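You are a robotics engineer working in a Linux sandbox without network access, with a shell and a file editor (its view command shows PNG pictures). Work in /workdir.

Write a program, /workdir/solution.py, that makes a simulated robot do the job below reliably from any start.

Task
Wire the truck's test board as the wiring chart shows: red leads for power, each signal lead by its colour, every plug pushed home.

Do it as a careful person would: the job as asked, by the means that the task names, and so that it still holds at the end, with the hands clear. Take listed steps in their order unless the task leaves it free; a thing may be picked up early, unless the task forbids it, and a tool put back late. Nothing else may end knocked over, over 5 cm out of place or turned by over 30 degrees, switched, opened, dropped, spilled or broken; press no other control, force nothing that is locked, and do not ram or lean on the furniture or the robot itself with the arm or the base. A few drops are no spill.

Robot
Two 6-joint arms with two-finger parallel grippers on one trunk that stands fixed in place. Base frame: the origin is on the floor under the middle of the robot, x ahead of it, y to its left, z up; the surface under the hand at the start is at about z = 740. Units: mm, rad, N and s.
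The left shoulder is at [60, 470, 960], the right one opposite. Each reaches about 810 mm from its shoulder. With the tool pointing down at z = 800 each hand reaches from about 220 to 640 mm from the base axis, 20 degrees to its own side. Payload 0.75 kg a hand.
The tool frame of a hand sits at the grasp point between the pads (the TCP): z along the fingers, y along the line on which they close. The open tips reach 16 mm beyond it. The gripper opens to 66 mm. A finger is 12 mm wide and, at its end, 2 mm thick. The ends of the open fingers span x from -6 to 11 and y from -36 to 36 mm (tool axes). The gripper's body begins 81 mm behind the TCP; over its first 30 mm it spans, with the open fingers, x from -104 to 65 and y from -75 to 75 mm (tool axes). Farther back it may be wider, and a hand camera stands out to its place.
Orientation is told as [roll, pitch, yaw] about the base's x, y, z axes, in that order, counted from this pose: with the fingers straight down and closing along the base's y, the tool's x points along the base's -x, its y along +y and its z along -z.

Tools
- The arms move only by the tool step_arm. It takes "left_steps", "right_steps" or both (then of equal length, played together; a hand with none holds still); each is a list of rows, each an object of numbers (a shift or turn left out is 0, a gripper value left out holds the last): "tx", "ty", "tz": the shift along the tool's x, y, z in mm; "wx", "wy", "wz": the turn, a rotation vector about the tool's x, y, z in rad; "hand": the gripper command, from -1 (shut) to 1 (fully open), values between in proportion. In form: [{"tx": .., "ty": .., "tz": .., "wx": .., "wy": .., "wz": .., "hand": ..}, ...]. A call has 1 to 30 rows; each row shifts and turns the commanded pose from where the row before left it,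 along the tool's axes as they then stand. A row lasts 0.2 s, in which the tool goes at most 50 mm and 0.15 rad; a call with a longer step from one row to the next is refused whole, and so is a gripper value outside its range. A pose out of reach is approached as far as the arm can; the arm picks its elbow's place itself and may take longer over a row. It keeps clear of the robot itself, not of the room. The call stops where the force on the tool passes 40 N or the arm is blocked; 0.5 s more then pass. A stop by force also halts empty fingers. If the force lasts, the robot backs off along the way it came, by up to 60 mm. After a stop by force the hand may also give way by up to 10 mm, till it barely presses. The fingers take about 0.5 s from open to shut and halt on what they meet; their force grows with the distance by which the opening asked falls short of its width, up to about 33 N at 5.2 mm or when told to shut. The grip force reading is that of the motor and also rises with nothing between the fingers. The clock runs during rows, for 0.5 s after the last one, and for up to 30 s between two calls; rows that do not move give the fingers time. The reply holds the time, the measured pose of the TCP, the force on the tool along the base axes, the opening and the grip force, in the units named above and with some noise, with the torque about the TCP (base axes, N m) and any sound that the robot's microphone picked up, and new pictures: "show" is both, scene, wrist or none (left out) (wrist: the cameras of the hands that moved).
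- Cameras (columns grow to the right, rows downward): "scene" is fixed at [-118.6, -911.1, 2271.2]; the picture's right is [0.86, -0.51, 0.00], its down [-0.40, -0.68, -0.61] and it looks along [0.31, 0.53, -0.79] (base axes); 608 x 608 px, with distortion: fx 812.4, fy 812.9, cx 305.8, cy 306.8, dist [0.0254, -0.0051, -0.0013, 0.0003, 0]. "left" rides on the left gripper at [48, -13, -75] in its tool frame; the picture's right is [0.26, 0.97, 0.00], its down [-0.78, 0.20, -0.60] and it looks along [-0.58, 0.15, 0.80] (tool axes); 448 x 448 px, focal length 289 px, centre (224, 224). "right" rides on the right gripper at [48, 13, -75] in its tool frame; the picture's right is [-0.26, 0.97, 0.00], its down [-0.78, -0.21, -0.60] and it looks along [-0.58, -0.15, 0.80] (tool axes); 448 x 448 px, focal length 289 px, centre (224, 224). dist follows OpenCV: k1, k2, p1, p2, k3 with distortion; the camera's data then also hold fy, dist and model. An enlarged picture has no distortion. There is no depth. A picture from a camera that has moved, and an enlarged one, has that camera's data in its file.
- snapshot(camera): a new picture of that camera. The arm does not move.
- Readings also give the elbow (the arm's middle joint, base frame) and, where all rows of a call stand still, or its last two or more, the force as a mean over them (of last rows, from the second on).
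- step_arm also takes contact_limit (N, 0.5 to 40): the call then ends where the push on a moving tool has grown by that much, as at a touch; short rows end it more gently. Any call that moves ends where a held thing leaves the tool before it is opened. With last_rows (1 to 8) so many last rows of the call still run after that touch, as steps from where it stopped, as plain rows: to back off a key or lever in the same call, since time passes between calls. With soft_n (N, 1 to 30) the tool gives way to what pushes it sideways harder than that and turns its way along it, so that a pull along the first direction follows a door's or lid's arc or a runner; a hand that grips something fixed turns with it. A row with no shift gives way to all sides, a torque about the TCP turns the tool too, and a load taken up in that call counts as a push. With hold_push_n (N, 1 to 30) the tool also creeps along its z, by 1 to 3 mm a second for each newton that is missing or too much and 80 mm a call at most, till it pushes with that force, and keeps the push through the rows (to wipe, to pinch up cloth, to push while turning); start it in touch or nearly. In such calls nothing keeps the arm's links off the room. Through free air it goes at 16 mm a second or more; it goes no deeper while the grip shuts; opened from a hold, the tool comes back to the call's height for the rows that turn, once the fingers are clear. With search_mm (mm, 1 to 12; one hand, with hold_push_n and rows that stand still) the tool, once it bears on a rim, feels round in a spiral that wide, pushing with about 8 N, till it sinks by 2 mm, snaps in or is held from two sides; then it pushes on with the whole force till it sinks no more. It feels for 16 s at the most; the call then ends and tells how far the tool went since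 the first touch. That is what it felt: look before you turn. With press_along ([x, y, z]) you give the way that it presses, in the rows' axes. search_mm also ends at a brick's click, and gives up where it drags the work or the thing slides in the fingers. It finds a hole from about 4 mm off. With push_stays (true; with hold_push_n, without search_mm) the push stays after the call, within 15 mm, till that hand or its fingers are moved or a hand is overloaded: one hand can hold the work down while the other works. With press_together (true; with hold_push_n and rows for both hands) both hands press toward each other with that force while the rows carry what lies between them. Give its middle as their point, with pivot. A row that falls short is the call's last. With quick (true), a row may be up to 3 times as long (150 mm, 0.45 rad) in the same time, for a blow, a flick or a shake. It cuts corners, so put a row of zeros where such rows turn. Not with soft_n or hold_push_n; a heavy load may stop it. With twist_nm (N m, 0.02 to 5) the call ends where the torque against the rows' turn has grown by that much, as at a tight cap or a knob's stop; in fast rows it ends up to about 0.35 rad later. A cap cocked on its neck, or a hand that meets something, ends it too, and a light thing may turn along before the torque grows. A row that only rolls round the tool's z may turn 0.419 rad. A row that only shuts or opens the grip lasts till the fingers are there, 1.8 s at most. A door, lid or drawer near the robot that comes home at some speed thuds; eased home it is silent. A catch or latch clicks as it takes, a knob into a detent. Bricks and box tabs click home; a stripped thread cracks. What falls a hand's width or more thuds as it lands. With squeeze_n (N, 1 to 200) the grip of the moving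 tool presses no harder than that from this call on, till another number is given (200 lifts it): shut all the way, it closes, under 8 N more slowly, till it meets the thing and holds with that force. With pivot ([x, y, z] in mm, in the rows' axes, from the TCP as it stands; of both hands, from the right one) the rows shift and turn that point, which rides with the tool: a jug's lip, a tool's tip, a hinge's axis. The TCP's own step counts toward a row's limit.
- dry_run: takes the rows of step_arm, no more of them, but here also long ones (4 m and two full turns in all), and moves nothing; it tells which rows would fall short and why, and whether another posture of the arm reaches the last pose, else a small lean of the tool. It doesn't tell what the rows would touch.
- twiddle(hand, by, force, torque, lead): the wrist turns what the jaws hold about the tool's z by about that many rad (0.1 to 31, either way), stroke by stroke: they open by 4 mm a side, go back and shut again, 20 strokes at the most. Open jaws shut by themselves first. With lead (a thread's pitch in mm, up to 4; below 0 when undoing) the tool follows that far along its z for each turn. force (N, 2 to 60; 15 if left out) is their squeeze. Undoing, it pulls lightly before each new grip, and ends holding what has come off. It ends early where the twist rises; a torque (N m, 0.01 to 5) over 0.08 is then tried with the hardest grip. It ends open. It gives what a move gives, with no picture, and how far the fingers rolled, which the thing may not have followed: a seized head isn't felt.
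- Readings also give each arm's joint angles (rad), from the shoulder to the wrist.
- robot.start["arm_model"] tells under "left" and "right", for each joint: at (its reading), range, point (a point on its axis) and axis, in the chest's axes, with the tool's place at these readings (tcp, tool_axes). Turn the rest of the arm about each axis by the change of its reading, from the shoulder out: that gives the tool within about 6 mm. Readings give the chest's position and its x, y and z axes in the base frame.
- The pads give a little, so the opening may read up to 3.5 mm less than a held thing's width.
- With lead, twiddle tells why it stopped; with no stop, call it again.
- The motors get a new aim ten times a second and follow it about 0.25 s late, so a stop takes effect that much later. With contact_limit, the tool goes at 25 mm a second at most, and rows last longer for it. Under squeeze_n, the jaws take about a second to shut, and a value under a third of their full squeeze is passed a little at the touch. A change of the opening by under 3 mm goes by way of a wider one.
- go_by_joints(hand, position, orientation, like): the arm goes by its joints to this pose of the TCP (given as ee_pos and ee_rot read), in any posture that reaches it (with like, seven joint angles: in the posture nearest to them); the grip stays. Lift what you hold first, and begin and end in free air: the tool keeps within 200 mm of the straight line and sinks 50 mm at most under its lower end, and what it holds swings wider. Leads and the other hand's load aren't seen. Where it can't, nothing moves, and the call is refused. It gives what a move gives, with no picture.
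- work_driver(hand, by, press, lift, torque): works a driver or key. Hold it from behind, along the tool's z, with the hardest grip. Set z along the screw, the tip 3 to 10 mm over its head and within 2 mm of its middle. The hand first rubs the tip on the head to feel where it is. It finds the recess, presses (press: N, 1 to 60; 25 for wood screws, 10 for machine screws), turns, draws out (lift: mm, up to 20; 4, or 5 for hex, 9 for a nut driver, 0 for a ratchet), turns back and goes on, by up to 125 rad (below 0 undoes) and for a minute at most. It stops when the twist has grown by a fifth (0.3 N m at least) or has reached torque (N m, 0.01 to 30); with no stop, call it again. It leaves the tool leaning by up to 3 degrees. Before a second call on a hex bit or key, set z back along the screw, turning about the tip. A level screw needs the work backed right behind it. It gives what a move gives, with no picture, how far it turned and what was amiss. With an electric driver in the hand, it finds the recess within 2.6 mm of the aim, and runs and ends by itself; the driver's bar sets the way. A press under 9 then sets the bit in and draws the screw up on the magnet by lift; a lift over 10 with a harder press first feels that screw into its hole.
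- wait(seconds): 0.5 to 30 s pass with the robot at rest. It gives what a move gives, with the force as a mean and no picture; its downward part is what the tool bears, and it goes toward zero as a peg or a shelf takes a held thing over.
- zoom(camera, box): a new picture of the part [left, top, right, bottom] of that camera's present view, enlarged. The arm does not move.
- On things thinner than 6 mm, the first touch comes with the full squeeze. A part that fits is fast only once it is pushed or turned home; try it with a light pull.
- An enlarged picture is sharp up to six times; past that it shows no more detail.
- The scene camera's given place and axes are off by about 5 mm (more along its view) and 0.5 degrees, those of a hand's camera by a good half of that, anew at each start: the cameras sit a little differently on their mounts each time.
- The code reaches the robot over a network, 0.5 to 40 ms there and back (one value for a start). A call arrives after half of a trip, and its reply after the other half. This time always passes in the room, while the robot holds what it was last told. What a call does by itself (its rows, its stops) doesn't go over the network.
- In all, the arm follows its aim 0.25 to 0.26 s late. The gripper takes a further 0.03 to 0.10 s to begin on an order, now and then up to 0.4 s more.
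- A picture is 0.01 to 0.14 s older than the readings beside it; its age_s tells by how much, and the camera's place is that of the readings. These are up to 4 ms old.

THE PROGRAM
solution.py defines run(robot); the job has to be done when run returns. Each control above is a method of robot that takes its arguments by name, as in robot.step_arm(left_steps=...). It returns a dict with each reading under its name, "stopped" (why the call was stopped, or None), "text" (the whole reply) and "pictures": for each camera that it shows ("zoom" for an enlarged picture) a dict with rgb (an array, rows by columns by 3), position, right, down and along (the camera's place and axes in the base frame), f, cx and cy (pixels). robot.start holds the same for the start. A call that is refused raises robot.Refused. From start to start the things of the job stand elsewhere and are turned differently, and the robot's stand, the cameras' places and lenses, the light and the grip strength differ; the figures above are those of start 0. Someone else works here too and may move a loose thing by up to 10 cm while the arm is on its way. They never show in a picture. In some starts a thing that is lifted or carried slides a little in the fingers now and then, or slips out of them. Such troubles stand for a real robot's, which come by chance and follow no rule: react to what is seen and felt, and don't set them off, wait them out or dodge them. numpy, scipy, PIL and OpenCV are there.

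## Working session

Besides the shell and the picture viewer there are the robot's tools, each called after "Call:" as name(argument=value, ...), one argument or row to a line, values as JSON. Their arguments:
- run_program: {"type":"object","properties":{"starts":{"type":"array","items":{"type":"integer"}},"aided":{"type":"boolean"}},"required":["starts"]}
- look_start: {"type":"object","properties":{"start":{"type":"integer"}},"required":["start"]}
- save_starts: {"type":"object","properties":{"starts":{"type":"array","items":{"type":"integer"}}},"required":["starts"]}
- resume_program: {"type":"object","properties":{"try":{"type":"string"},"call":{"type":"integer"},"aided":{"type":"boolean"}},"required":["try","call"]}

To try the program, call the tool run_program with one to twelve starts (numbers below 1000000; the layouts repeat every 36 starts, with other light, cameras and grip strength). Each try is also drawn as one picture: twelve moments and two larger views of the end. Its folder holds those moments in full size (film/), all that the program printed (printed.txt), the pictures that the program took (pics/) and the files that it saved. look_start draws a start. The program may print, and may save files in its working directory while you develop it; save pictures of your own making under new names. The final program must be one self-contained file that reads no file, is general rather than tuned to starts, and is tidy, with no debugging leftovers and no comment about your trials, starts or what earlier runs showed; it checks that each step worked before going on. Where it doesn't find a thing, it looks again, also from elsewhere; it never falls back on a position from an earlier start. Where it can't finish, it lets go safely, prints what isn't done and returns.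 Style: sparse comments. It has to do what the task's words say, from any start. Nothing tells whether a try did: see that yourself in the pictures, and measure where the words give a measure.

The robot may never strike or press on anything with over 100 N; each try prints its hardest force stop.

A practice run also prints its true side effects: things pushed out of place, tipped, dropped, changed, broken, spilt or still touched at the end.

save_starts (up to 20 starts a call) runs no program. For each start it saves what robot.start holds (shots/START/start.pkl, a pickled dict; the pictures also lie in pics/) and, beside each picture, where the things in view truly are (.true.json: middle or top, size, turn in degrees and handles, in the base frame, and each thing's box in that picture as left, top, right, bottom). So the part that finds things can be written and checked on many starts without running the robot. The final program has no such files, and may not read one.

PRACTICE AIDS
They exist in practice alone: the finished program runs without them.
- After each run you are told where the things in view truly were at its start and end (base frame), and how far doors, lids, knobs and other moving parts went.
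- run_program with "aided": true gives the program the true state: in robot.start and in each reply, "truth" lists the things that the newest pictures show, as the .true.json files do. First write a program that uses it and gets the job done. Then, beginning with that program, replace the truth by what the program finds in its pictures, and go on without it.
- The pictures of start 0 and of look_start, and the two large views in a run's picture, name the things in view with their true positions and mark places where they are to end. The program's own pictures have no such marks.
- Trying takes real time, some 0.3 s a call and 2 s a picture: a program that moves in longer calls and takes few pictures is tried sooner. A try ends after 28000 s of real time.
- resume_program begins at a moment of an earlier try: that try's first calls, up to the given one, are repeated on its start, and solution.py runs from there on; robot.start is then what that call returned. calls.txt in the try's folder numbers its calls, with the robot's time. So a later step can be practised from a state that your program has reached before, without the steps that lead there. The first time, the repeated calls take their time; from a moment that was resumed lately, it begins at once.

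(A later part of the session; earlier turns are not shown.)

```bash
cd /workdir; cat dev/p3_task.py; cat dev/dv.py
```

```text
# ---------------------------------------------------------------- the job

WIRING = [('purple', 11, 12), ('blue', 14, 17), ('black', 10, 13), ('green', 15, 18), ('orange', 16, 19),
          ('yellow', 7, 9), ('yellow', 6, 8), ('yellow', 2, 4), ('yellow', 1, 5), ('yellow', 0, 3)]
LEANS = np.radians(np.arange(5, 51, 5))
TALL = 75.0
HOVER = 50.0
CARRY = 35.0
BULK = np.array([(x, y, z) for x in (-104, -60, -20, 20, 65) for y in (-75, -38, 0, 38, 75) for z in (-81, -111)], float)


# How a plug is moved: `grasp` is the hand's pose in the plug's frame, `slant` the plug's turn in the socket,
# and `place` a spot on the table to lay it on if it can't go straight to the socket.
Plan = collections.namedtuple('Plan', 'cost arm grasp slant place', defaults=(None,) * 4)


def seat(shape, socket, depth=None, slant=(0, 0, 0)):
    """The pose of a plug whose tip is so deep in a socket; pushed home if no depth is given."""
    depth = shape.tip - shape.shoulder if depth is None else depth
    return pose(turn(slant), (depth, socket_y(socket), 0)) @ pose(np.eye(3), -shape.tip * X)


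def grasp_of(shape, lean, turned=False):
    """The pose of the hand in the frame of a plug that lies on the table."""
    along = (0 if shape is POWER else 2) - 24 * np.tan(max(0.33 - lean, 0)) - 20 * max(lean - 0.7, 0) * (shape is POWER)
    return hand_at(np.array([along, 0, 5 * np.sin(lean) - shape.rest - 0.5]), np.pi * turned, lean)


def backed(hand, by):
    return shifted(hand, -by * hand[:3, 2])


def raised(hand, level=CARRY):
    return shifted(hand, max(level - apply(hand, TIPS)[2], 0) * Z)


def crowding(hand, opening):
    """Zero where the gripper is well clear of the board, infinite where it would touch."""
    blade = FINGER[0][:4] + np.linspace(0, 1, 5)[:, None, None] * (FINGER[0][[4, 6, 5, 7]] - FINGER[0][:4])
    fingers = np.vstack([finger_points(blade.reshape(-1, 3), side, opening) for side in (1, -1)])
    x, _, z = apply(hand, fingers).T
    room = np.maximum(-x, z - TOP).min()
    x, _, z = apply(hand, BULK).T
    body = min(np.maximum(-x, z - TOP).min(), np.maximum(35 - x, z - TALL).min(), z.min() - TABLE)
    return np.inf if min(room, body - 4) < 0 else max(3 - room, 0) + max(15 - body, 0) / 3


def alike(A, B):
    return np.linalg.norm((A - B)[:2, 3]) < 8 and abs(wrap(heading_of(A) - heading_of(B))) < 0.4


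class Job:
    def __init__(self, robot):
        self.calibration = Calibration()
        self.arms = [Arm(robot, name, self.calibration) for name in ('left', 'right')]
        self.home, self.parked, self.leads = set(), set(), []

    def park(self, arm):
        if arm not in self.parked:
            arm.go(raised(arm.tool(), 80), hand_at(np.array([-240, arm.side * 380, 230]), 0, 0), opening=OPENING)
            self.parked.add(arm)

    def make_room(self, arm):
        for other in self.arms:
            if other is not arm:
                self.park(other)
        self.parked.discard(arm)

    def find_board(self):
        for arm in self.arms:
            arm.mount = find_mount(arm.look([60, 100, 388, 428]))[0]
        for x, y, lean in ((-170, 150, 0.25), (-120, 200, 0.25), (-230, 120, 0.3)):
            seen = []
            for arm in self.arms:
                arm.go(hand_at(np.array([x, arm.side * y, 210]), -0.26 * arm.side, lean))
                view = arm.look()
                seen.append(self.calibration.sight(view) and self.calibration.sight(arm.look([112, 112, 336, 336])))
                chart = Chart(view, (-110, view.cam[1, 3]), (100, 200), TABLE)
                white = np.nanmedian(sample(view.masked(view.rgb), view.project(chart.grid[::4, ::4])), (0, 1))
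                arm.cast = white / white.mean()
                dump(view, 'board')  #D
            if all(seen):
                return True
        return False

    def survey(self, y):
        """Charts the table around y from two pictures, so that the fingers hide nothing."""
        arm = self.arms[0 if y > 0 else 1]
        self.make_room(arm)
        arm.go(raised(arm.tool(), 80), hand_at(np.array([-255, y, 290]), -0.26 * arm.side, -0.13), opening=0, rest=1)
        shut = arm.look()
        arm.grip(OPENING)
        view = arm.look()
        self.calibration.sight(view)
        behind = shut.free & ~cv2.erode(view.free.astype(np.uint8), np.ones((9, 9))).astype(bool)
        both = shut.free & view.free
        view.rgb[behind] = shut.rgb[behind] * np.median(view.rgb[both]) / np.median(shut.rgb[both])
        view.free |= shut.free
        return Chart(view, (-175, y), (225, 370), TABLE + 4)

    def ease(self, arm, hand, opening):
        return arm.strain(hand) + crowding(hand, opening)

    def lift_cost(self, arm, shape, plug, grasp):
        hand = plug @ grasp
        return self.ease(arm, hand, shape.width + 12) + arm.strain(backed(hand, HOVER)) / 2

    def direct(self, shape, plug, socket):
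        """The easiest way to take a plug straight to its socket. A slant toward the shoulder adds reach."""
        slants = [(0.012, 0, 0.025), (0.025, 0, 0.05)] if shape is POWER else [(0.2, 0, 0), (0.4, 0, 0)]
        best = Plan(np.inf)
        for arm, lean in itertools.product(self.arms, LEANS):
            grasp = grasp_of(shape, lean)
            lift = self.lift_cost(arm, shape, plug, grasp) + ((lean - 0.52) / 0.3) ** 2
            for extra, slant in zip((0, 1.5, 3), -arm.side * np.array([(0, 0, 0)] + slants)):
                if lift + extra < best.cost:
                    hand = seat(shape, socket, slant=slant) @ grasp
                    cost = (lift + extra + 2 * arm.strain(hand) + crowding(hand, shape.width)
                            + arm.strain(raised(shifted(hand, -35 * X))))
                    if cost < best.cost:
                        best = Plan(cost, arm, grasp, slant)
        return best

    def plan(self, shape, plug, socket):
        best = self.direct(shape, plug, socket)
        if best.cost < 10:
            return best
        lifts = [(self.lift_cost(arm, shape, plug, grasp), arm, grasp) for arm in self.arms for turned in (False, True)
                 for grasp in (grasp_of(shape, lean, turned) for lean in LEANS[::2])]
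        for x, aside, heading in itertools.product((-90, -150), (0, -70, 70, -140, 140), (0, -0.9, 0.9)):
            place = pose(turn(Z * heading), (x, socket_y(socket) + aside, TABLE + shape.rest))
            onward = 8 + abs(aside) / 70 + abs(heading)
            onward += self.direct(shape, place, socket).cost if onward < best.cost else 0
            for lift, arm, grasp in lifts:
                if onward + lift < best.cost:
                    cost = onward + lift + self.lift_cost(arm, shape, place, grasp)
                    if cost < best.cost:
                        best = Plan(cost, arm, grasp, place=place)
        return best

    def locate(self, arm, colour, plug):
        """Finds a plug again from close by; None if it has gone."""
        shape = shape_of(colour)
        view = arm.look()
        self.calibration.sight(view)
        found = find_plugs(Chart(view, plug[:2, 3], (65, 65), TABLE + shape.rest), colour)
        found = [(np.linalg.norm((M - plug)[:2, 3]) - 20 * score, k) + (M,) for k, (score, M) in enumerate(found)]
        found = [hit for hit in found if np.linalg.norm((hit[2] - plug)[:2, 3]) < 22]
        if not found:
            dump(view, 'gone', plugs=[(colour, plug)])  #D
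            return None
        spread = (3, 3, 1, 0.15, 0.1, 0.2)
        plug, share = fit_plug(view, colour, min(found)[2], spread)
        dump(view, 'hover', plugs=[(colour, plug)])  #D
        note(' hover %.2f' % share, plug[:3, 3], np.degrees(turn_of(plug[:3, :3])))  #D
        return plug

    def holds(self, arm, shape):
        return shape.width - 2.2 < arm.width < shape.width + 2.0

    def refit(self, arm, colour, held, spread, view=None):
        """The plug's pose in the tool's frame, measured anew."""
        if view is None:
            view = arm.look_at(apply(arm.tool() @ held, 4 * X), 170)
        tool = view.cam @ inverse(arm.mount)
        plug, share = fit_plug(view, colour, tool @ held, spread)
        dump(view, 'held', plugs=[(colour, plug)])  #D
        change = gap(inverse(tool) @ plug, held)  #D
        note(' held %.2f' % share, (inverse(tool) @ plug)[:3, 3], change[:3], np.degrees(change[3:]), arm.width)  #D
        return inverse(tool) @ plug

    def let_go(self, arm, shape):
        arm.relax()
        arm.grip(shape.width + 11)
        arm.go(backed(arm.tool(), 40))

    def pick(self, arm, colour, plug, grasp):
        """Takes a plug off the table; returns its pose in the tool's frame, or None."""
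        shape = shape_of(colour)
        self.make_room(arm)
        hover = backed(plug @ grasp, HOVER)
        arm.go(raised(hover, 60), hover, opening=shape.width + 13, rest=1)
        plug = self.locate(arm, colour, plug)
        if plug is None:
            return None
        plug = pose(turn(Z * heading_of(plug)), (*plug[:2, 3], TABLE + shape.rest))
        hand = plug @ grasp
        arm.go(backed(hand, 14), hand, speed=18, free=False)
        note(' down', gap(arm.tool(), hand)[:3], arm.force)  #D
        held = inverse(arm.tool()) @ plug
        arm.grip(0)
        if not self.holds(arm, shape):
            note(' bad grip', arm.width)  #D
            dump(arm.look(), 'badgrip')  #D
            self.let_go(arm, shape)
            return None
        held = pose(inverse(grasp)[:3, :3], held[:3, 3] * [1, 0, 1])
        if shape is SIGNAL and arm.width < 11.1:
            held[:3, :3] = held[:3, :3] @ turn(X * np.pi / 6)
        arm.go(shifted(arm.tool(), [-8 * (plug[0, 3] > -50), 0, 25]), speed=20)
        return self.refit(arm, colour, held, (2, 0.7, 2, 0.2, 0.1, 0.04))

    def lay_down(self, arm, shape, place, grasp):
        hand = place @ grasp
        arm.go(raised(arm.tool()), raised(hand), speed=35)
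        arm.go(shifted(hand, 1.5 * Z), speed=18, free=False)
        self.let_go(arm, shape)

    def insert(self, arm, colour, socket, held, slant):
        """Carries the held plug to its socket and pushes it in till it snaps home."""
        shape = shape_of(colour)

        def hand(depth):
            unrolled = held[:3, :3] @ turn(X * np.arctan2(held[1, 2], held[1, 1])) if shape is SIGNAL else held[:3, :3]
            return seat(shape, socket, depth, slant) @ inverse(pose(unrolled, held[:3, 3]))

        def tip():
            return apply(arm.tool() @ held, shape.tip * X) - socket_y(socket) * Y

        arm.go(raised(arm.tool()), raised(hand(-30)), hand(-20), hand(-12), speed=35, rest=1)
        if not self.holds(arm, shape):
            note(' dropped', arm.width)  #D
            return False
        view = arm.look()
        seen = self.calibration.sight(view)
        dump(view, 'front', plugs=[(colour, arm.tool() @ held)])  #D
        note(' front', seen, '%.2f' % view.share, tip(), arm.q)  #D
        view = arm.look_at(seat(shape, socket, -4)[:3, 3], 190)
        seen = self.calibration.sight(view)
        note(' zoom', seen, '%.2f' % getattr(view, 'share', 0), tip())  #D
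        held = self.refit(arm, colour, held, (1, 0.5, 1, 0.1, 0.05, 0.02), view)
        depth = shape.tip - shape.shoulder
        for attempt in range(8):
            near, inside = arm.joints_for(hand(-4)), arm.joints_for(hand(5))
            run_up = near - np.where(inside > near, 0.008, -0.008)
            arm.go(hand(-8), run_up, near, hand(-2.5), speed=6)
            note(' pre', tip())  #D
            arm.go(run_up, near, inside, speed=5, free=False)
            note(' try', tip(), arm.force)  #D
            if tip()[0] < 2 and shape is SIGNAL:
                dump(arm.look_at(seat(shape, socket, 0)[:3, 3], 190), 'miss', plugs=[(colour, arm.tool() @ held)])  #D
                continue
            arm.heard.clear()
            for push in np.arange(10, depth + 13, 4.0):
                if push - tip()[0] > (17 if tip()[0] > 2.5 else 13):
                    break
                arm.go(hand(push), start=arm.joints_for(hand(push - 4)), speed=5, free=False)
                note(' push', push, tip(), arm.force, arm.heard[-1])  #D
                if any('snap' in sound for sound in arm.heard):
                    return True
            dump(arm.look_at(seat(shape, socket, 0)[:3, 3], 190), 'stuck', plugs=[(colour, arm.tool() @ held)])  #D
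        return False

    def fetch(self, colour, plug, socket):
        shape = shape_of(colour)
        cost, arm, grasp, slant, place = self.plan(shape, plug, socket)
        note('plan', colour, socket, plug[:2, 3], '%.0f deg' % np.degrees(heading_of(plug)), 'cost %.1f' % cost, arm and arm.name, None if grasp is None else '%.0f' % np.degrees(np.arccos(-grasp[2, 2])), slant if slant is None else slant * 57, None if place is None else place[:2, 3])  #D
        held = None if arm is None else self.pick(arm, colour, plug, grasp)
        if held is None:
            return
        if place is not None:
            self.lay_down(arm, shape, place, grasp)
        elif self.insert(arm, colour, socket, held, slant):
            self.home.add(socket)
            self.leads = [tuple(seat(shape, socket) if alike(M, plug) else M for M in lead) for lead in self.leads]
            self.let_go(arm, shape)
        else:
            arm.go(shifted(arm.tool(), -30 * X))
            self.lay_down(arm, shape, pose(np.eye(3), (-70, socket_y(socket), TABLE + shape.rest)), grasp)

    def pair_up(self, chart, plugs):
        """Which power plugs share a lead, by their cables and by what was known before."""
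        costs = cable_costs(chart, plugs)
        for i, j in itertools.permutations(range(len(plugs)), 2):
            known = any(alike(plugs[i], A) and alike(plugs[j], B) for lead in self.leads for A, B in (lead, lead[::-1]))
            along, across, _ = apply(inverse(plugs[i]), plugs[j][:3, 3])
            abreast = abs(along) < 8 and 34 < abs(across) < 50 and plugs[i][:3, 0] @ plugs[j][:3, 0] > 0.96
            costs[i, j] -= 30 if known else 15 if abreast and plugs[i][2, 3] + plugs[j][2, 3] < TABLE * 1.5 else 0
        pairs = pairings(costs, range(len(plugs)))[1]
        self.leads = [(plugs[i], plugs[j]) for i, j in pairs]
        note(' pairs', [(i, j, round(costs[i, j])) for i, j in pairs])  #D
        return pairs

    def choose(self, chart, colour, sockets):
        """The next plug for a lead and its socket, or None."""
        shape = shape_of(colour)
        loose = [M for _, M in find_plugs(chart, colour)]
        free = [k for k in sockets if k not in self.home]
        if shape is SIGNAL:
            loose = loose[:len(free)]
            leads = [loose] if loose else []
        else:
            begun = [seat(shape, k) for k in sockets if k in self.home]
            pairs = self.pair_up(chart, loose + begun)
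            leads = [[loose[i] for i in pair if i < len(loose)] for pair in pairs
                     if not begun or len(loose) in pair]
        dump(chart.view, 'survey_' + colour, plugs=[(colour, M) for M in loose], pairs=self.leads if shape is POWER else [], home=set(self.home))  #D
        options = []
        for lead in leads:
            lead = sorted(lead, key=lambda M: -M[1, 3])
            for plug, socket in zip(lead, free):
                cost = min(self.direct(shape, plug, socket).cost, 15) + abs(plug[1, 3] - socket_y(socket)) / 40
                options.append((cost, plug, socket))
        return min(options, key=lambda option: option[0])[1:] if options else None

    def wire(self, colour, sockets):
        middle = (socket_y(sockets[0]) + socket_y(sockets[1])) / 2
        shifts = itertools.cycle((0, -120, 120))
        y = np.sign(middle) * 215
        for _ in range(7):
            if self.home.issuperset(sockets):
                return True
            choice = self.choose(self.survey(y), colour, sockets)
            if choice is None:
                note('none found', colour)  #D
                y = np.sign(middle) * 215 + next(shifts)
            else:
                self.fetch(colour, *choice)
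        return self.home.issuperset(sockets)


def run(robot):
    cv2.setNumThreads(1)
    robot = Rec(robot)  #D
    job = Job(robot)
    robot.job = job  #D
    if not job.find_board():
        print('Not done: the board was not found.')
        return
    for colour, *sockets in WIRING:
        if not job.wire(colour, sockets):
            print(f'Not done: the {cable_of(colour)} lead between sockets {sockets[0] + 1} and {sockets[1] + 1}.')
        robot.save()  #D
    dump(job.survey(215).view, 'end')  #D
    dump(job.survey(-215).view, 'end')  #D
    for arm in job.arms:
        job.park(arm)
    robot.save(True)  #D
import sys,glob; sys.path.insert(0,'/workdir/dev')
from u import pickle,save
def note(*a,**k): pass
def dump(*a,**k): pass
for _f in sorted(glob.glob('/workdir/dev/p[0-9]*.py')): exec(compile(open(_f).read(),_f,'exec'))
np.set_printoptions(precision=2,suppress=True,linewidth=200)
def load(f):
    d=pickle.load(open(f,'rb')); v=View.__new__(View); v.__dict__.update(d); v.even=None; v.file=f
    if 'png' in d: v.rgb=cv2.imdecode(d['png'],1)
    v.rgb=v.rgb.astype(np.float32)
    v.free=np.unpackbits(d['bits']).reshape(SIZE,SIZE)>0 if 'bits' in d else v.finger_mask()==0
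    return v
def run_dir(n):
    n,_,s=str(n).partition(':'); return sorted(glob.glob('/workdir/runs/%03d_start%s'%(int(n),s or '*')))[0]
def views(n,pat='*'): return [load(f) for f in sorted(glob.glob(run_dir(n)+'/v[0-9]*_'+pat+'.pkl'))]
def draw(v,board=True,plugs=None,fingers=True,gain=1):
    im=np.clip(v.rgb*gain,0,255).astype(np.uint8)
    if board:
        for a,b in zip(v.project(EDGE_AT-EDGE_HALF),v.project(EDGE_AT+EDGE_HALF)):
            if abs(a).max()<2000: cv2.line(im,tuple((a*16).astype(int)),tuple((b*16).astype(int)),(255,0,255),1,cv2.LINE_AA,4)
    if fingers:
        c,_=cv2.findContours((~v.free).astype(np.uint8),cv2.RETR_LIST,cv2.CHAIN_APPROX_NONE); cv2.drawContours(im,c,-1,(0,120,120),1)
    for col,M in (plugs if plugs is not None else getattr(v,'plugs',[])):
        for s in shape_of(col).solids: cv2.polylines(im,[cv2.convexHull(np.clip(v.project(apply(M,s))*16,-1e6,1e6).astype(np.int32))],True,(255,255,255),1,cv2.LINE_AA,4)
    im=np.ascontiguousarray(im[::-1,::-1])
    cv2.putText(im,v.file.split('/')[-1][1:-4],(3,14),0,.55,(255,255,0),1,cv2.LINE_AA)
    return im
def topdown(v,x=(50,-340),half=350,y=None,step=1.):
    y=v.cam[1,3] if y is None else y
    g=np.stack(np.meshgrid(np.arange(x[0],x[1],-step),np.arange(y+half,y-half,-step),[TABLE+2],indexing='ij'),-1)[:,:,0]
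    im=np.clip(np.nan_to_num(sample(v.masked(v.rgb),v.project(g))),0,255).astype(np.uint8)
    def px(P):
        P=v.on_level(v.project(np.asarray(P,float)),TABLE+2); return np.stack([(y+half-P[...,1])/step,(x[0]-P[...,0])/step],-1)
    cv2.putText(im,v.file.split('/')[-2][4:]+' '+v.file.split('/')[-1][1:-4],(3,im.shape[0]-6),0,.5,(255,255,0),1,cv2.LINE_AA)
    return im,px
def sheet(ims,cols=4,name='m',size=None):
    if size: ims=[cv2.resize(i,(size,size*i.shape[0]//i.shape[1]),interpolation=cv2.INTER_AREA) for i in ims]
    ims=list(ims)+[ims[0]*0]*(-len(ims)%cols); save(name,np.vstack([np.hstack(ims[i:i+cols]) for i in range(0,len(ims),cols)]))
def select(run,spec):
    fs=sorted(glob.glob(run_dir(run)+'/v[0-9]*.pkl')); sel=[]
    for a in spec.split(','):
        if a[0].isdigit():
            lo,_,hi=a.partition('-'); sel+=[f for f in fs if int(lo)<=int(f.split('/')[-1][1:5])<=int(hi or lo)]
        else: sel+=[f for f in fs if a in f.split('/')[-1]]
    return sel
if __name__=='__main__':
    args=[a for a in sys.argv[1:] if a not in ('raw','top')]; raw='raw' in sys.argv
    sel=[f for r,s in zip(args[::2],args[1::2]) for f in select(r,s)][:24]
    if 'top' in sys.argv:
        ims=[]
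        for f in sel:
            v=load(f); im,px=topdown(v)
            for col,M in ([] if raw else getattr(v,'plugs',[])): cv2.arrowedLine(im,*[tuple(p) for p in px(apply(M,[[0,0,0],[28,0,0]])).astype(int).tolist()],(0,255,255),1,cv2.LINE_AA)
            for A,B in ([] if raw else getattr(v,'pairs',[])): cv2.line(im,*[tuple(p) for p in px([A[:3,3],B[:3,3]]).astype(int).tolist()],(255,0,255),1,cv2.LINE_AA)
            ims.append(im)
        sheet(ims,min(len(ims),2 if len(ims)<=4 else 3 if len(ims)<=12 else 4),size=None if len(ims)<=4 else 500 if len(ims)<=12 else 400)
    else:
        ims=[draw(load(f),not raw,[] if raw else None,not raw,1.25) for f in sel]
        sheet(ims,min(len(ims),4 if len(ims)<=12 else 6),size=None if len(ims)<=4 else 380 if len(ims)<=12 else 280)
```

View /workdir/start0/pics/000_scene.png

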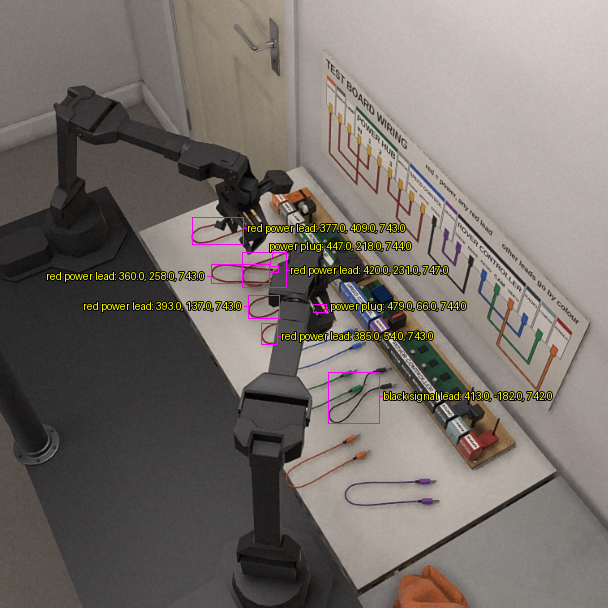

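```bash
cd /workdir; ls runs; ls runs/015_start0 | head -20; head -150 runs/015_start0/notes.txt; cat dev/u.py
```

```text
003_start0
004_start0
005_start0
006_start0
007_start0
008_start0
009_start0
010_start0
011_start0
012_start0
013_start1
013_start3
013_start4
014_start0
015_start0
calls.txt
film
film.png
log.pkl
notes.txt
pics
printed.txt
solution.py
v0001_board.pkl
v0002_board.pkl
v0003_survey_purple.pkl
v0004_hover.pkl
v0005_held.pkl
v0006_front.pkl
v0007_held.pkl
v0008_survey_purple.pkl
v0009_hover.pkl
v0010_held.pkl
v0011_front.pkl
v0012_held.pkl
  12 v3 plan purple 11 [ -96. -407.] -30 deg cost 0.3 right 30 [0. 0. 0.] None
  15 v4  hover 0.86 [ -94.8 -406.4  -27.2] [  1.5   1.1 -28.5]
  17 v4  down [3.  3.1 1.5] [-5.2 -1.2  6. ]
  20 v5  held 0.57 [ 4.2 -0.3 11.8] [-1.1 -0.3 -1.2] [ 0.5 -1.2  1.2] 10.4
  24 v6  front True 0.64 [-9.9 -2.4  1.2] [ 0.9  0.9  1.2 -0.6  0.8  1.1]
  24 v6  zoom False 0.00 [-9.9 -2.4  1.2]
  24 v7  held 0.59 [ 4.2 -0.2 11.6] [-0.   0.1 -0.1] [ 1.5  0.7 -0.9] 10.4
  26 v7  pre [-0.9 -0.8  0.9]
  29 v7  try [ 4.2  0.  -1.5] [-3.8 -3.5 -1. ]
  30 v7  push 10.0 [ 9.   0.1 -1.6] [-5.  -4.   1.3] 
  31 v7  push 14.0 [10.4  0.2 -1.8] [-8.6 -6.3  1.7] 
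  32 v7  push 18.0 [12.   0.3 -1.8] [-12.2  -8.6   6.2] 
  33 v7  push 22.0 [16.1  0.4 -1.9] [-14.3 -12.5   8.7] snap
  40 v8 plan purple 12 [-122. -307.] -80 deg cost 0.0 right 30 [0. 0. 0.] None
  45 v9  hover 0.80 [-121.9 -308.9  -27.1] [  2.5   1.3 -80.7]
  47 v9  down [0.7 3.  2.2] [0.9 1.5 0.8]
  49 v10  held 0.74 [ 1.4 -0.2 14.8] [-0.6 -0.2 -0.7] [15.1 -1.9 -7.3] 10.4
  54 v11  front True 0.71 [-9.3  2.7  2.8] [ 0.8  0.8  1.4 -0.6  0.7  1.1]
  54 v11  zoom True 0.61 [-9.2  2.7  2.8]
  54 v12  held 0.81 [ 1.8 -0.  13.9] [ 0.5  0.1 -0.9] [ 6.2  0.9 -3.3] 10.4
  56 v12  pre [-2.9  0.1  1.6]
  59 v12  try [ 4.2  0.1 -0.5] [-3.4 -4.2  1. ]
  60 v12  push 10.0 [ 8.4  0.  -0.8] [-5.2 -4.   1.7] 
  61 v12  push 14.0 [10.6  0.3 -1. ] [-9.7 -5.8  4.9] 
  62 v12  push 18.0 [14.6  0.5 -0.8] [-7.6 -5.1  4.5] snap
  69 v13 plan blue 14 [-34. -15.] 180 deg cost 9.4 right 35 None [-150. -189.]
  73 v14  hover 0.89 [-35.7 -15.5 -27.4] [ 0.3  1.8 -4.9]
  78 v14 STOP right None ['right hand out of reach, approached as far as the arm can'] [ 0.7  1.2  0.5  0.2  1.8 -1.6] [-0.9 -1.   0.1]
  78 v14  down [-71.5 -55.9  25.2] [-0.9 -1.   0.1]
  79 v14  bad grip 0.0
  82 v15 STOP right None ['right hand out of reach, approached as far as the arm can'] [ 0.7  1.2  0.4  0.2  1.8 -1.6] [-0.3 -0.5  0.1]
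  88 v16 plan blue 14 [-34. -17.] 180 deg cost 9.2 right 35 None [-150. -189.]
  92 v17  hover 0.89 [-35.6 -15.5 -27.5] [ 1.2  1.7 -4.8]
  98 v17 STOP right None ['right hand out of reach, approached as far as the arm can'] [ 0.7  1.2  0.5  0.2  1.8 -1.9] [-3.3 -2.2  1.2]
  98 v17  down [-78.  -62.9  23.2] [-3.3 -2.2  1.2]
  98 v17  bad grip 0.0
 108 v19 plan blue 14 [-36. -15.] 0 deg cost 0.7 right 35 [0. 0. 0.] None
 112 v20  hover 0.89 [-36.1 -15.3 -27.3] [ 1.3  1.4 -5. ]
 114 v20  down [-0.4  2.2  1.3] [-4.  -2.6  2.8]
 116 v21  held 0.55 [ 3.5 -0.1 13.8] [ 0.  -0.1 -0.2] [ 1.6 -0.2 -2.4] 10.4
 119 v22  front True 0.53 [-9.4  3.2  1.4] [ 0.7  0.6  1.7 -1.   0.5  1.5]
 119 v22  zoom True 0.61 [-9.2  3.2  1.4]
 119 v23  held 0.62 [ 3.6  0.1 13.6] [ 0.   0.2 -0.2] [ 5.3 -0.5 -3.9] 10.4
 122 v23  pre [-0.5  1.4  1.9]
 124 v23  try [3.4 0.9 0.4] [-3.2 -1.6  0.2]
 125 v23  push 10.0 [ 6.4  0.5 -1. ] [-4.2 -1.9  1.6] 
 126 v23  push 14.0 [10.5  0.8 -0.8] [-7.2 -3.   2.1] 
 127 v23  push 18.0 [15.7  1.  -0.8] [-9.3 -4.9  5.1] snap
 134 v24 plan blue 17 [-38. -73.] 10 deg cost 0.3 right 20 [0. 0. 0.] None
 138 v25  hover 0.94 [-36.3 -72.2 -28.2] [ 0.2  2.9 13.4]
 140 v25  down [-1.   2.6  0.5] [-4.  -3.3  3.3]
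 142 v26  held 0.54 [ 4.4  0.4 10.6] [ 0.7  0.4 -1.6] [ 3.1  2.9 -2. ] 10.4
 145 v26 STOP right stopped in row 12 (right hand): the arm was blocked; the commanded pose is now the measured one [] [ 0.6  0.4  1.9 -0.4  0.5  0.6] [ 4.3  7.2 -4.1]
 145 v27  front True 0.59 [-61.3 118.9  36.1] [ 0.6  0.4  1.9 -0.4  0.5  0.6]
 145 v27  zoom True 0.50 [-61.4 117.1  33.6]
 145 v28  held 0.00 [ 4.4  0.4 10.6] [ 0. -0.  0.] [-0.  0. -0.] 9.2
 149 v28 STOP right stopped in row 13 (right hand): the force on the tool passed its limit at 54 N (the readings are from after the stop); the commanded pose is now the measured one [] [ 0.6  0.5  1.9 -0.4  0.5  0.6] [ 1.3  3.8 -2.2]
 149 v28  pre [-51.9 112.7  27.5]
 153 v28 STOP right stopped in row 20 (right hand): the arm was blocked; the commanded pose is now the measured one [] [ 0.6  0.5  1.9 -0.4  0.4  0.7] [ 0.6  3.8 -1.2]
 153 v28  try [-35.8 106.8  18.7] [ 0.6  3.8 -1.2]
 156 v29 STOP right stopped in row 15 (right hand): the arm was blocked; the commanded pose is now the measured one [] [ 0.6  0.5  1.9 -0.4  0.4  0.7] [-0.9  4.4 -0.9]
 156 v29  pre [-38.4 105.3  14.7]
 160 v29 STOP right stopped in row 17 (right hand): the arm was blocked; the commanded pose is now the measured one [] [ 0.6  0.5  1.9 -0.4  0.4  0.7] [-0.3  3.8 -1.7]
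 160 v29  try [-36.6 104.7  13.7] [-0.3  3.8 -1.7]
 164 v30 STOP right stopped in row 15 (right hand): the arm was blocked; the commanded pose is now the measured one [] [ 0.6  0.5  1.9 -0.4  0.4  0.7] [-0.7  2.9 -0.7]
 164 v30  pre [-39.3 104.4  12.3]
 168 v30 STOP right stopped in row 17 (right hand): the arm was blocked; the commanded pose is now the measured one [] [ 0.6  0.5  1.9 -0.4  0.4  0.7] [ 2.   5.1 -0.8]
 168 v30  try [-34.4 104.3  13.6] [ 2.   5.1 -0.8]
 171 v31 STOP right stopped in row 15 (right hand): the arm was blocked; the commanded pose is now the measured one [] [ 0.6  0.5  1.9 -0.4  0.4  0.7] [ 0.5  4.6 -1. ]
 171 v31  pre [-39.2 103.4  10.9]
 175 v31 STOP right stopped in row 17 (right hand): the arm was blocked; the commanded pose is now the measured one [] [ 0.6  0.5  1.9 -0.4  0.4  0.7] [ 1.7  4.  -1.2]
 175 v31  try [-34.8 104.   13.8] [ 1.7  4.  -1.2]
 178 v32 STOP right stopped in row 15 (right hand): the arm was blocked; the commanded pose is now the measured one [] [ 0.6  0.5  1.9 -0.4  0.4  0.7] [ 0.   4.4 -1.4]
 178 v32  pre [-38.5 103.1  11.4]
 182 v32 STOP right stopped in row 18 (right hand): the arm was blocked; the commanded pose is now the measured one [] [ 0.6  0.5  1.9 -0.4  0.4  0.7] [-0.1  3.  -2.1]
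 182 v32  try [-32.6 100.9  14.1] [-0.1  3.  -2.1]
 186 v33 STOP right stopped in row 15 (right hand): the arm was blocked; the commanded pose is now the measured one [] [ 0.6  0.5  1.9 -0.4  0.4  0.7] [ 0.4  2.9 -0.2]
 186 v33  pre [-35.6  99.1  12. ]
 190 v33 STOP right stopped in row 17 (right hand): the arm was blocked; the commanded pose is now the measured one [] [ 0.6  0.5  1.9 -0.4  0.4  0.7] [ 0.2  3.2 -0.8]
 190 v33  try [-32.9  97.7  12.9] [ 0.2  3.2 -0.8]
 193 v34 STOP right stopped in row 15 (right hand): the arm was blocked; the commanded pose is now the measured one [] [ 0.6  0.5  1.9 -0.4  0.4  0.7] [-0.4  2.2 -0.1]
 193 v34  pre [-32.2  92.9  11.1]
 197 v34 STOP right stopped in row 19 (right hand): the arm was blocked; the commanded pose is now the measured one [] [ 0.6  0.5  1.8 -0.4  0.4  0.7] [ 0.1  3.2 -0.8]
 197 v34  try [-23.6  90.   15.1] [ 0.1  3.2 -0.8]
 201 v35 HEARD pop
 201 v35 STOP right stopped in row 16 (right hand): the arm was blocked; the commanded pose is now the measured one [] [ 0.5  0.5  1.9 -0.4  0.4  0.7] [-0.3  4.2 -1.2]
 201 v35  pre [-24.1  82.   14.6]
 206 v35  try [-0.5 49.8  8.5] [-1.9 16.  -0.1]
 209 v36 STOP right stopped in row 6 (right hand): the force on the tool passed its limit at 40 N (the readings are from after the stop); the commanded pose is now the measured one [] [ 0.6  0.4  1.9 -0.3  0.5  0.7] [ 1.7  7.1 -3.3]
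 218 v36 HEARD pop
 219 v36 HEARD thud
 219 v37 plan blue 17 [ -90. -203.] 100 deg cost 0.3 right 20 [0. 0. 0.] None
 223 v38  hover 0.82 [ -90.8 -201.7  -27.1] [ -9.8  -4.4 104.6]
 225 v38  down [  9.6 -10.4   2.7] [ 0.  -0.6  1.1]
 226 v38 HEARD thud
 227 v39  held 0.65 [-8.5  0.1 19.3] [-1.7  0.1  1. ] [-2.6  1.1  0.9] 9.2
 233 v40  front False 0.43 [ -9.3 -10.5   2. ] [ 0.4  0.5  1.9 -0.4  0.5  0.6]
 233 v40  zoom False 0.00 [ -9.2 -10.5   2. ]
 233 v41  held 0.86 [-8.2  0.1 18.8] [ 0.3 -0.  -0.5] [ 2.   0.8 -1.2] 9.2
 236 v41  pre [ 1.  -7.5  0.7]
 238 v41  try [ 1.4 -6.1 -3.6] [-10.1  -2.4   2.5]
 241 v42  pre [-0.5 -7.7  0.5]
 243 v42  try [ 1.4 -4.5 -3.2] [-10.   -2.3   2.5]
 246 v43  pre [-0.4 -5.5 -0.2]
 248 v43  try [ 1.2 -3.3 -2.9] [-7.6 -2.1  1.5]
 251 v44  pre [-2.3 -3.7 -1. ]
 253 v44  try [ 1.5 -1.4 -2.3] [-6.9 -2.   2.5]
 256 v45  pre [-1.3 -3.6  0.3]
 258 v45  try [ 1.5 -1.5 -2.4] [-6.8 -0.1  1.8]
 260 v46  pre [-2.1 -2.1  0.4]
 262 v46  try [ 1.9  0.9 -0.9] [-5.3 -0.4  1.5]
 265 v47  pre [-3.1 -1.5  0.1]
 267 v47  try [ 2.5  1.1 -1. ] [-7.7 -0.9  4.3]
 268 v47  push 10.0 [ 6.9  1.9 -1.7] [-5.3 -0.7  0.3] 
 270 v47  push 14.0 [ 8.8  2.3 -2.3] [-11.   -1.5   3.3] 
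 271 v47  push 18.0 [ 9.2  2.8 -5.3] [-15.6  -2.8   5.7] 
 272 v47  push 22.0 [10.   2.9 -7.6] [-19.8  -4.3   7.9] 
 273 v47  push 26.0 [ 10.9   3.3 -10.1] [-24.6  -4.8  10.7] 
 276 v48  pre [-1.1  0.3  0.9]
 278 v48  try [ 2.5  0.4 -2.5] [-4.  -0.3  0.9]
 279 v48  push 10.0 [ 6.2  1.9 -3.2] [-7.3 -1.3  2.3] 
 280 v48  push 14.0 [ 9.3  2.  -3.1] [-8.  -1.5  0.9] 
 281 v48  push 18.0 [ 9.8  2.4 -5. ] [-14.3  -2.6   4.6] 
 283 v48  push 22.0 [10.2  2.7 -6.9] [-17.5  -4.2   6.7] 
 284 v48  push 26.0 [11.1  3.  -9. ] [-21.4  -5.4   8.4] 
 295 v50 plan blue 17 [ -58. -319.] -20 deg cost 0.3 right 20 [0. 0. 0.] None
 298 v51  hover 0.94 [ -59.1 -319.3  -27. ] [ -8.7   4.2 -13.6]
 300 v51  down [ 0.3 -1.3  1.2] [-5.6 -1.   5.3]
 302 v52  held 0.90 [ 5.5 -0.1 11.5] [ 0.7 -0.1 -0.9] [-16.8   3.2   7.9] 10.4
 305 v53  front True 0.67 [-10.4   0.2   0.7] [ 0.4  0.5  1.9 -0.4  0.4  0.7]
 305 v53  zoom False 0.00 [-10.4   0.2   0.7]
 305 v54  held 0.90 [ 5.5 -0.1 11.4] [ 0.   0.  -0.1] [ 0.4 -0.  -0.2] 10.4
 308 v54  pre [-1.4 -0.4 -0.9]
 310 v54  try [ 4.   0.2 -0.7] [-3.9 -1.6  0.9]
 311 v54  push 10.0 [ 8.7  0.2 -0.8] [-5.5 -3.   3.3] 
 312 v54  push 14.0 [10.7  0.1 -0.9] [-9.9 -2.9  7. ] 
 314 v54  push 18.0 [14.1  0.4 -1.1] [-9.8 -1.9  4.4] snap
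 321 v55 plan black 10 [ -26. -143.] -10 deg cost 0.6 right 40 [0. 0. 0.] None
 325 v56  hover 0.79 [ -27.3 -141.7  -27.1] [ -0.8   1.1 -11.5]
 327 v56  down [-1.7  0.3  1.1] [-5.2 -2.4  5.5]
 329 v57  held 0.25 [ 0.3  1.1 16.5] [-2.3  1.1  1.7] [ 6.6 -0.6 -2.3] 10.4
 332 v58  front True 0.65 [-13.9  -0.3  -4.4] [ 1.   0.9  1.2 -0.8  0.8  1.4]
 332 v58  zoom True 0.52 [-13.9  -0.3  -4.4]
 332 v59  held 0.19 [-0.5  1.3 16.3] [-0.8  0.1 -0.2] [ 0.  -0.5  1. ] 10.4
 335 v59  pre [-4.7  0.2 -1.4]
 337 v59  try [ 4.5 -0.7 -1.1] [-2.9 -3.3  1.1]
 338 v59  push 10.0 [ 6.1  1.5 -0.8] [-8.8 -6.4  5. ] 
 339 v59  push 14.0 [ 6.5  2.6 -3.2] [-11.6 -10.7   5.8] 
 340 v59  push 18.0 [ 7.   3.3 -6.1] [-12.5  -9.3   4.2] 
 341 v59  push 22.0 [ 8.9  2.9 -9. ] [-16.5 -13.8   4.5] 
import json,cv2,numpy as np,pickle,glob,os
from scipy.spatial.transform import Rotation as Rot
np.set_printoptions(precision=2,suppress=True,linewidth=200)
def loadpic(f):
    f=f[:-4] if f.endswith('.png') else f
    d=json.load(open(f+'.json')); d={k:(np.array(v) if isinstance(v,list) else v) for k,v in d.items()}
    d['rgb']=cv2.imread(f+'.png')[...,::-1].copy(); return d
def camR(p):
    R=np.array([p['right'],p['down'],p['along']]).T
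    u,_,v=np.linalg.svd(R); return u@v
def ray(p,u,v): return camR(p)@np.array([(u-p['cx'])/p['f'],(v-p['cy'])/p['f'],1])
def onz(p,u,v,z):
    r=ray(p,u,v); return p['position']+r*(z-p['position'][2])/r[2]
def proj(p,P):
    q=(P-p['position'])@camR(p); return q[...,:2]/q[...,2:]*p['f']+[p['cx'],p['cy']]
def rectify(p,O,U,V,nu,nv,s):
    g=np.stack(np.meshgrid(np.arange(nu*s)/s,np.arange(nv*s)/s),-1)
    uv=proj(p,np.array(O)+g[...,:1]*np.array(U)+g[...,1:]*np.array(V)).astype(np.float32)
    return cv2.remap(p['rgb'],uv[...,0],uv[...,1],cv2.INTER_CUBIC)
def grid(im,s,step=10):
    im=im.copy()
    for k in range(0,im.shape[1],s*step): im[:6,k]=255; im[-6:,k]=255
    for k in range(0,im.shape[0],s*step): im[k,:6]=255; im[k,-6:]=255
    return im
def save(n,im): cv2.imwrite(f'/workdir/out/{n}.png',np.ascontiguousarray(im[...,::-1]))
```

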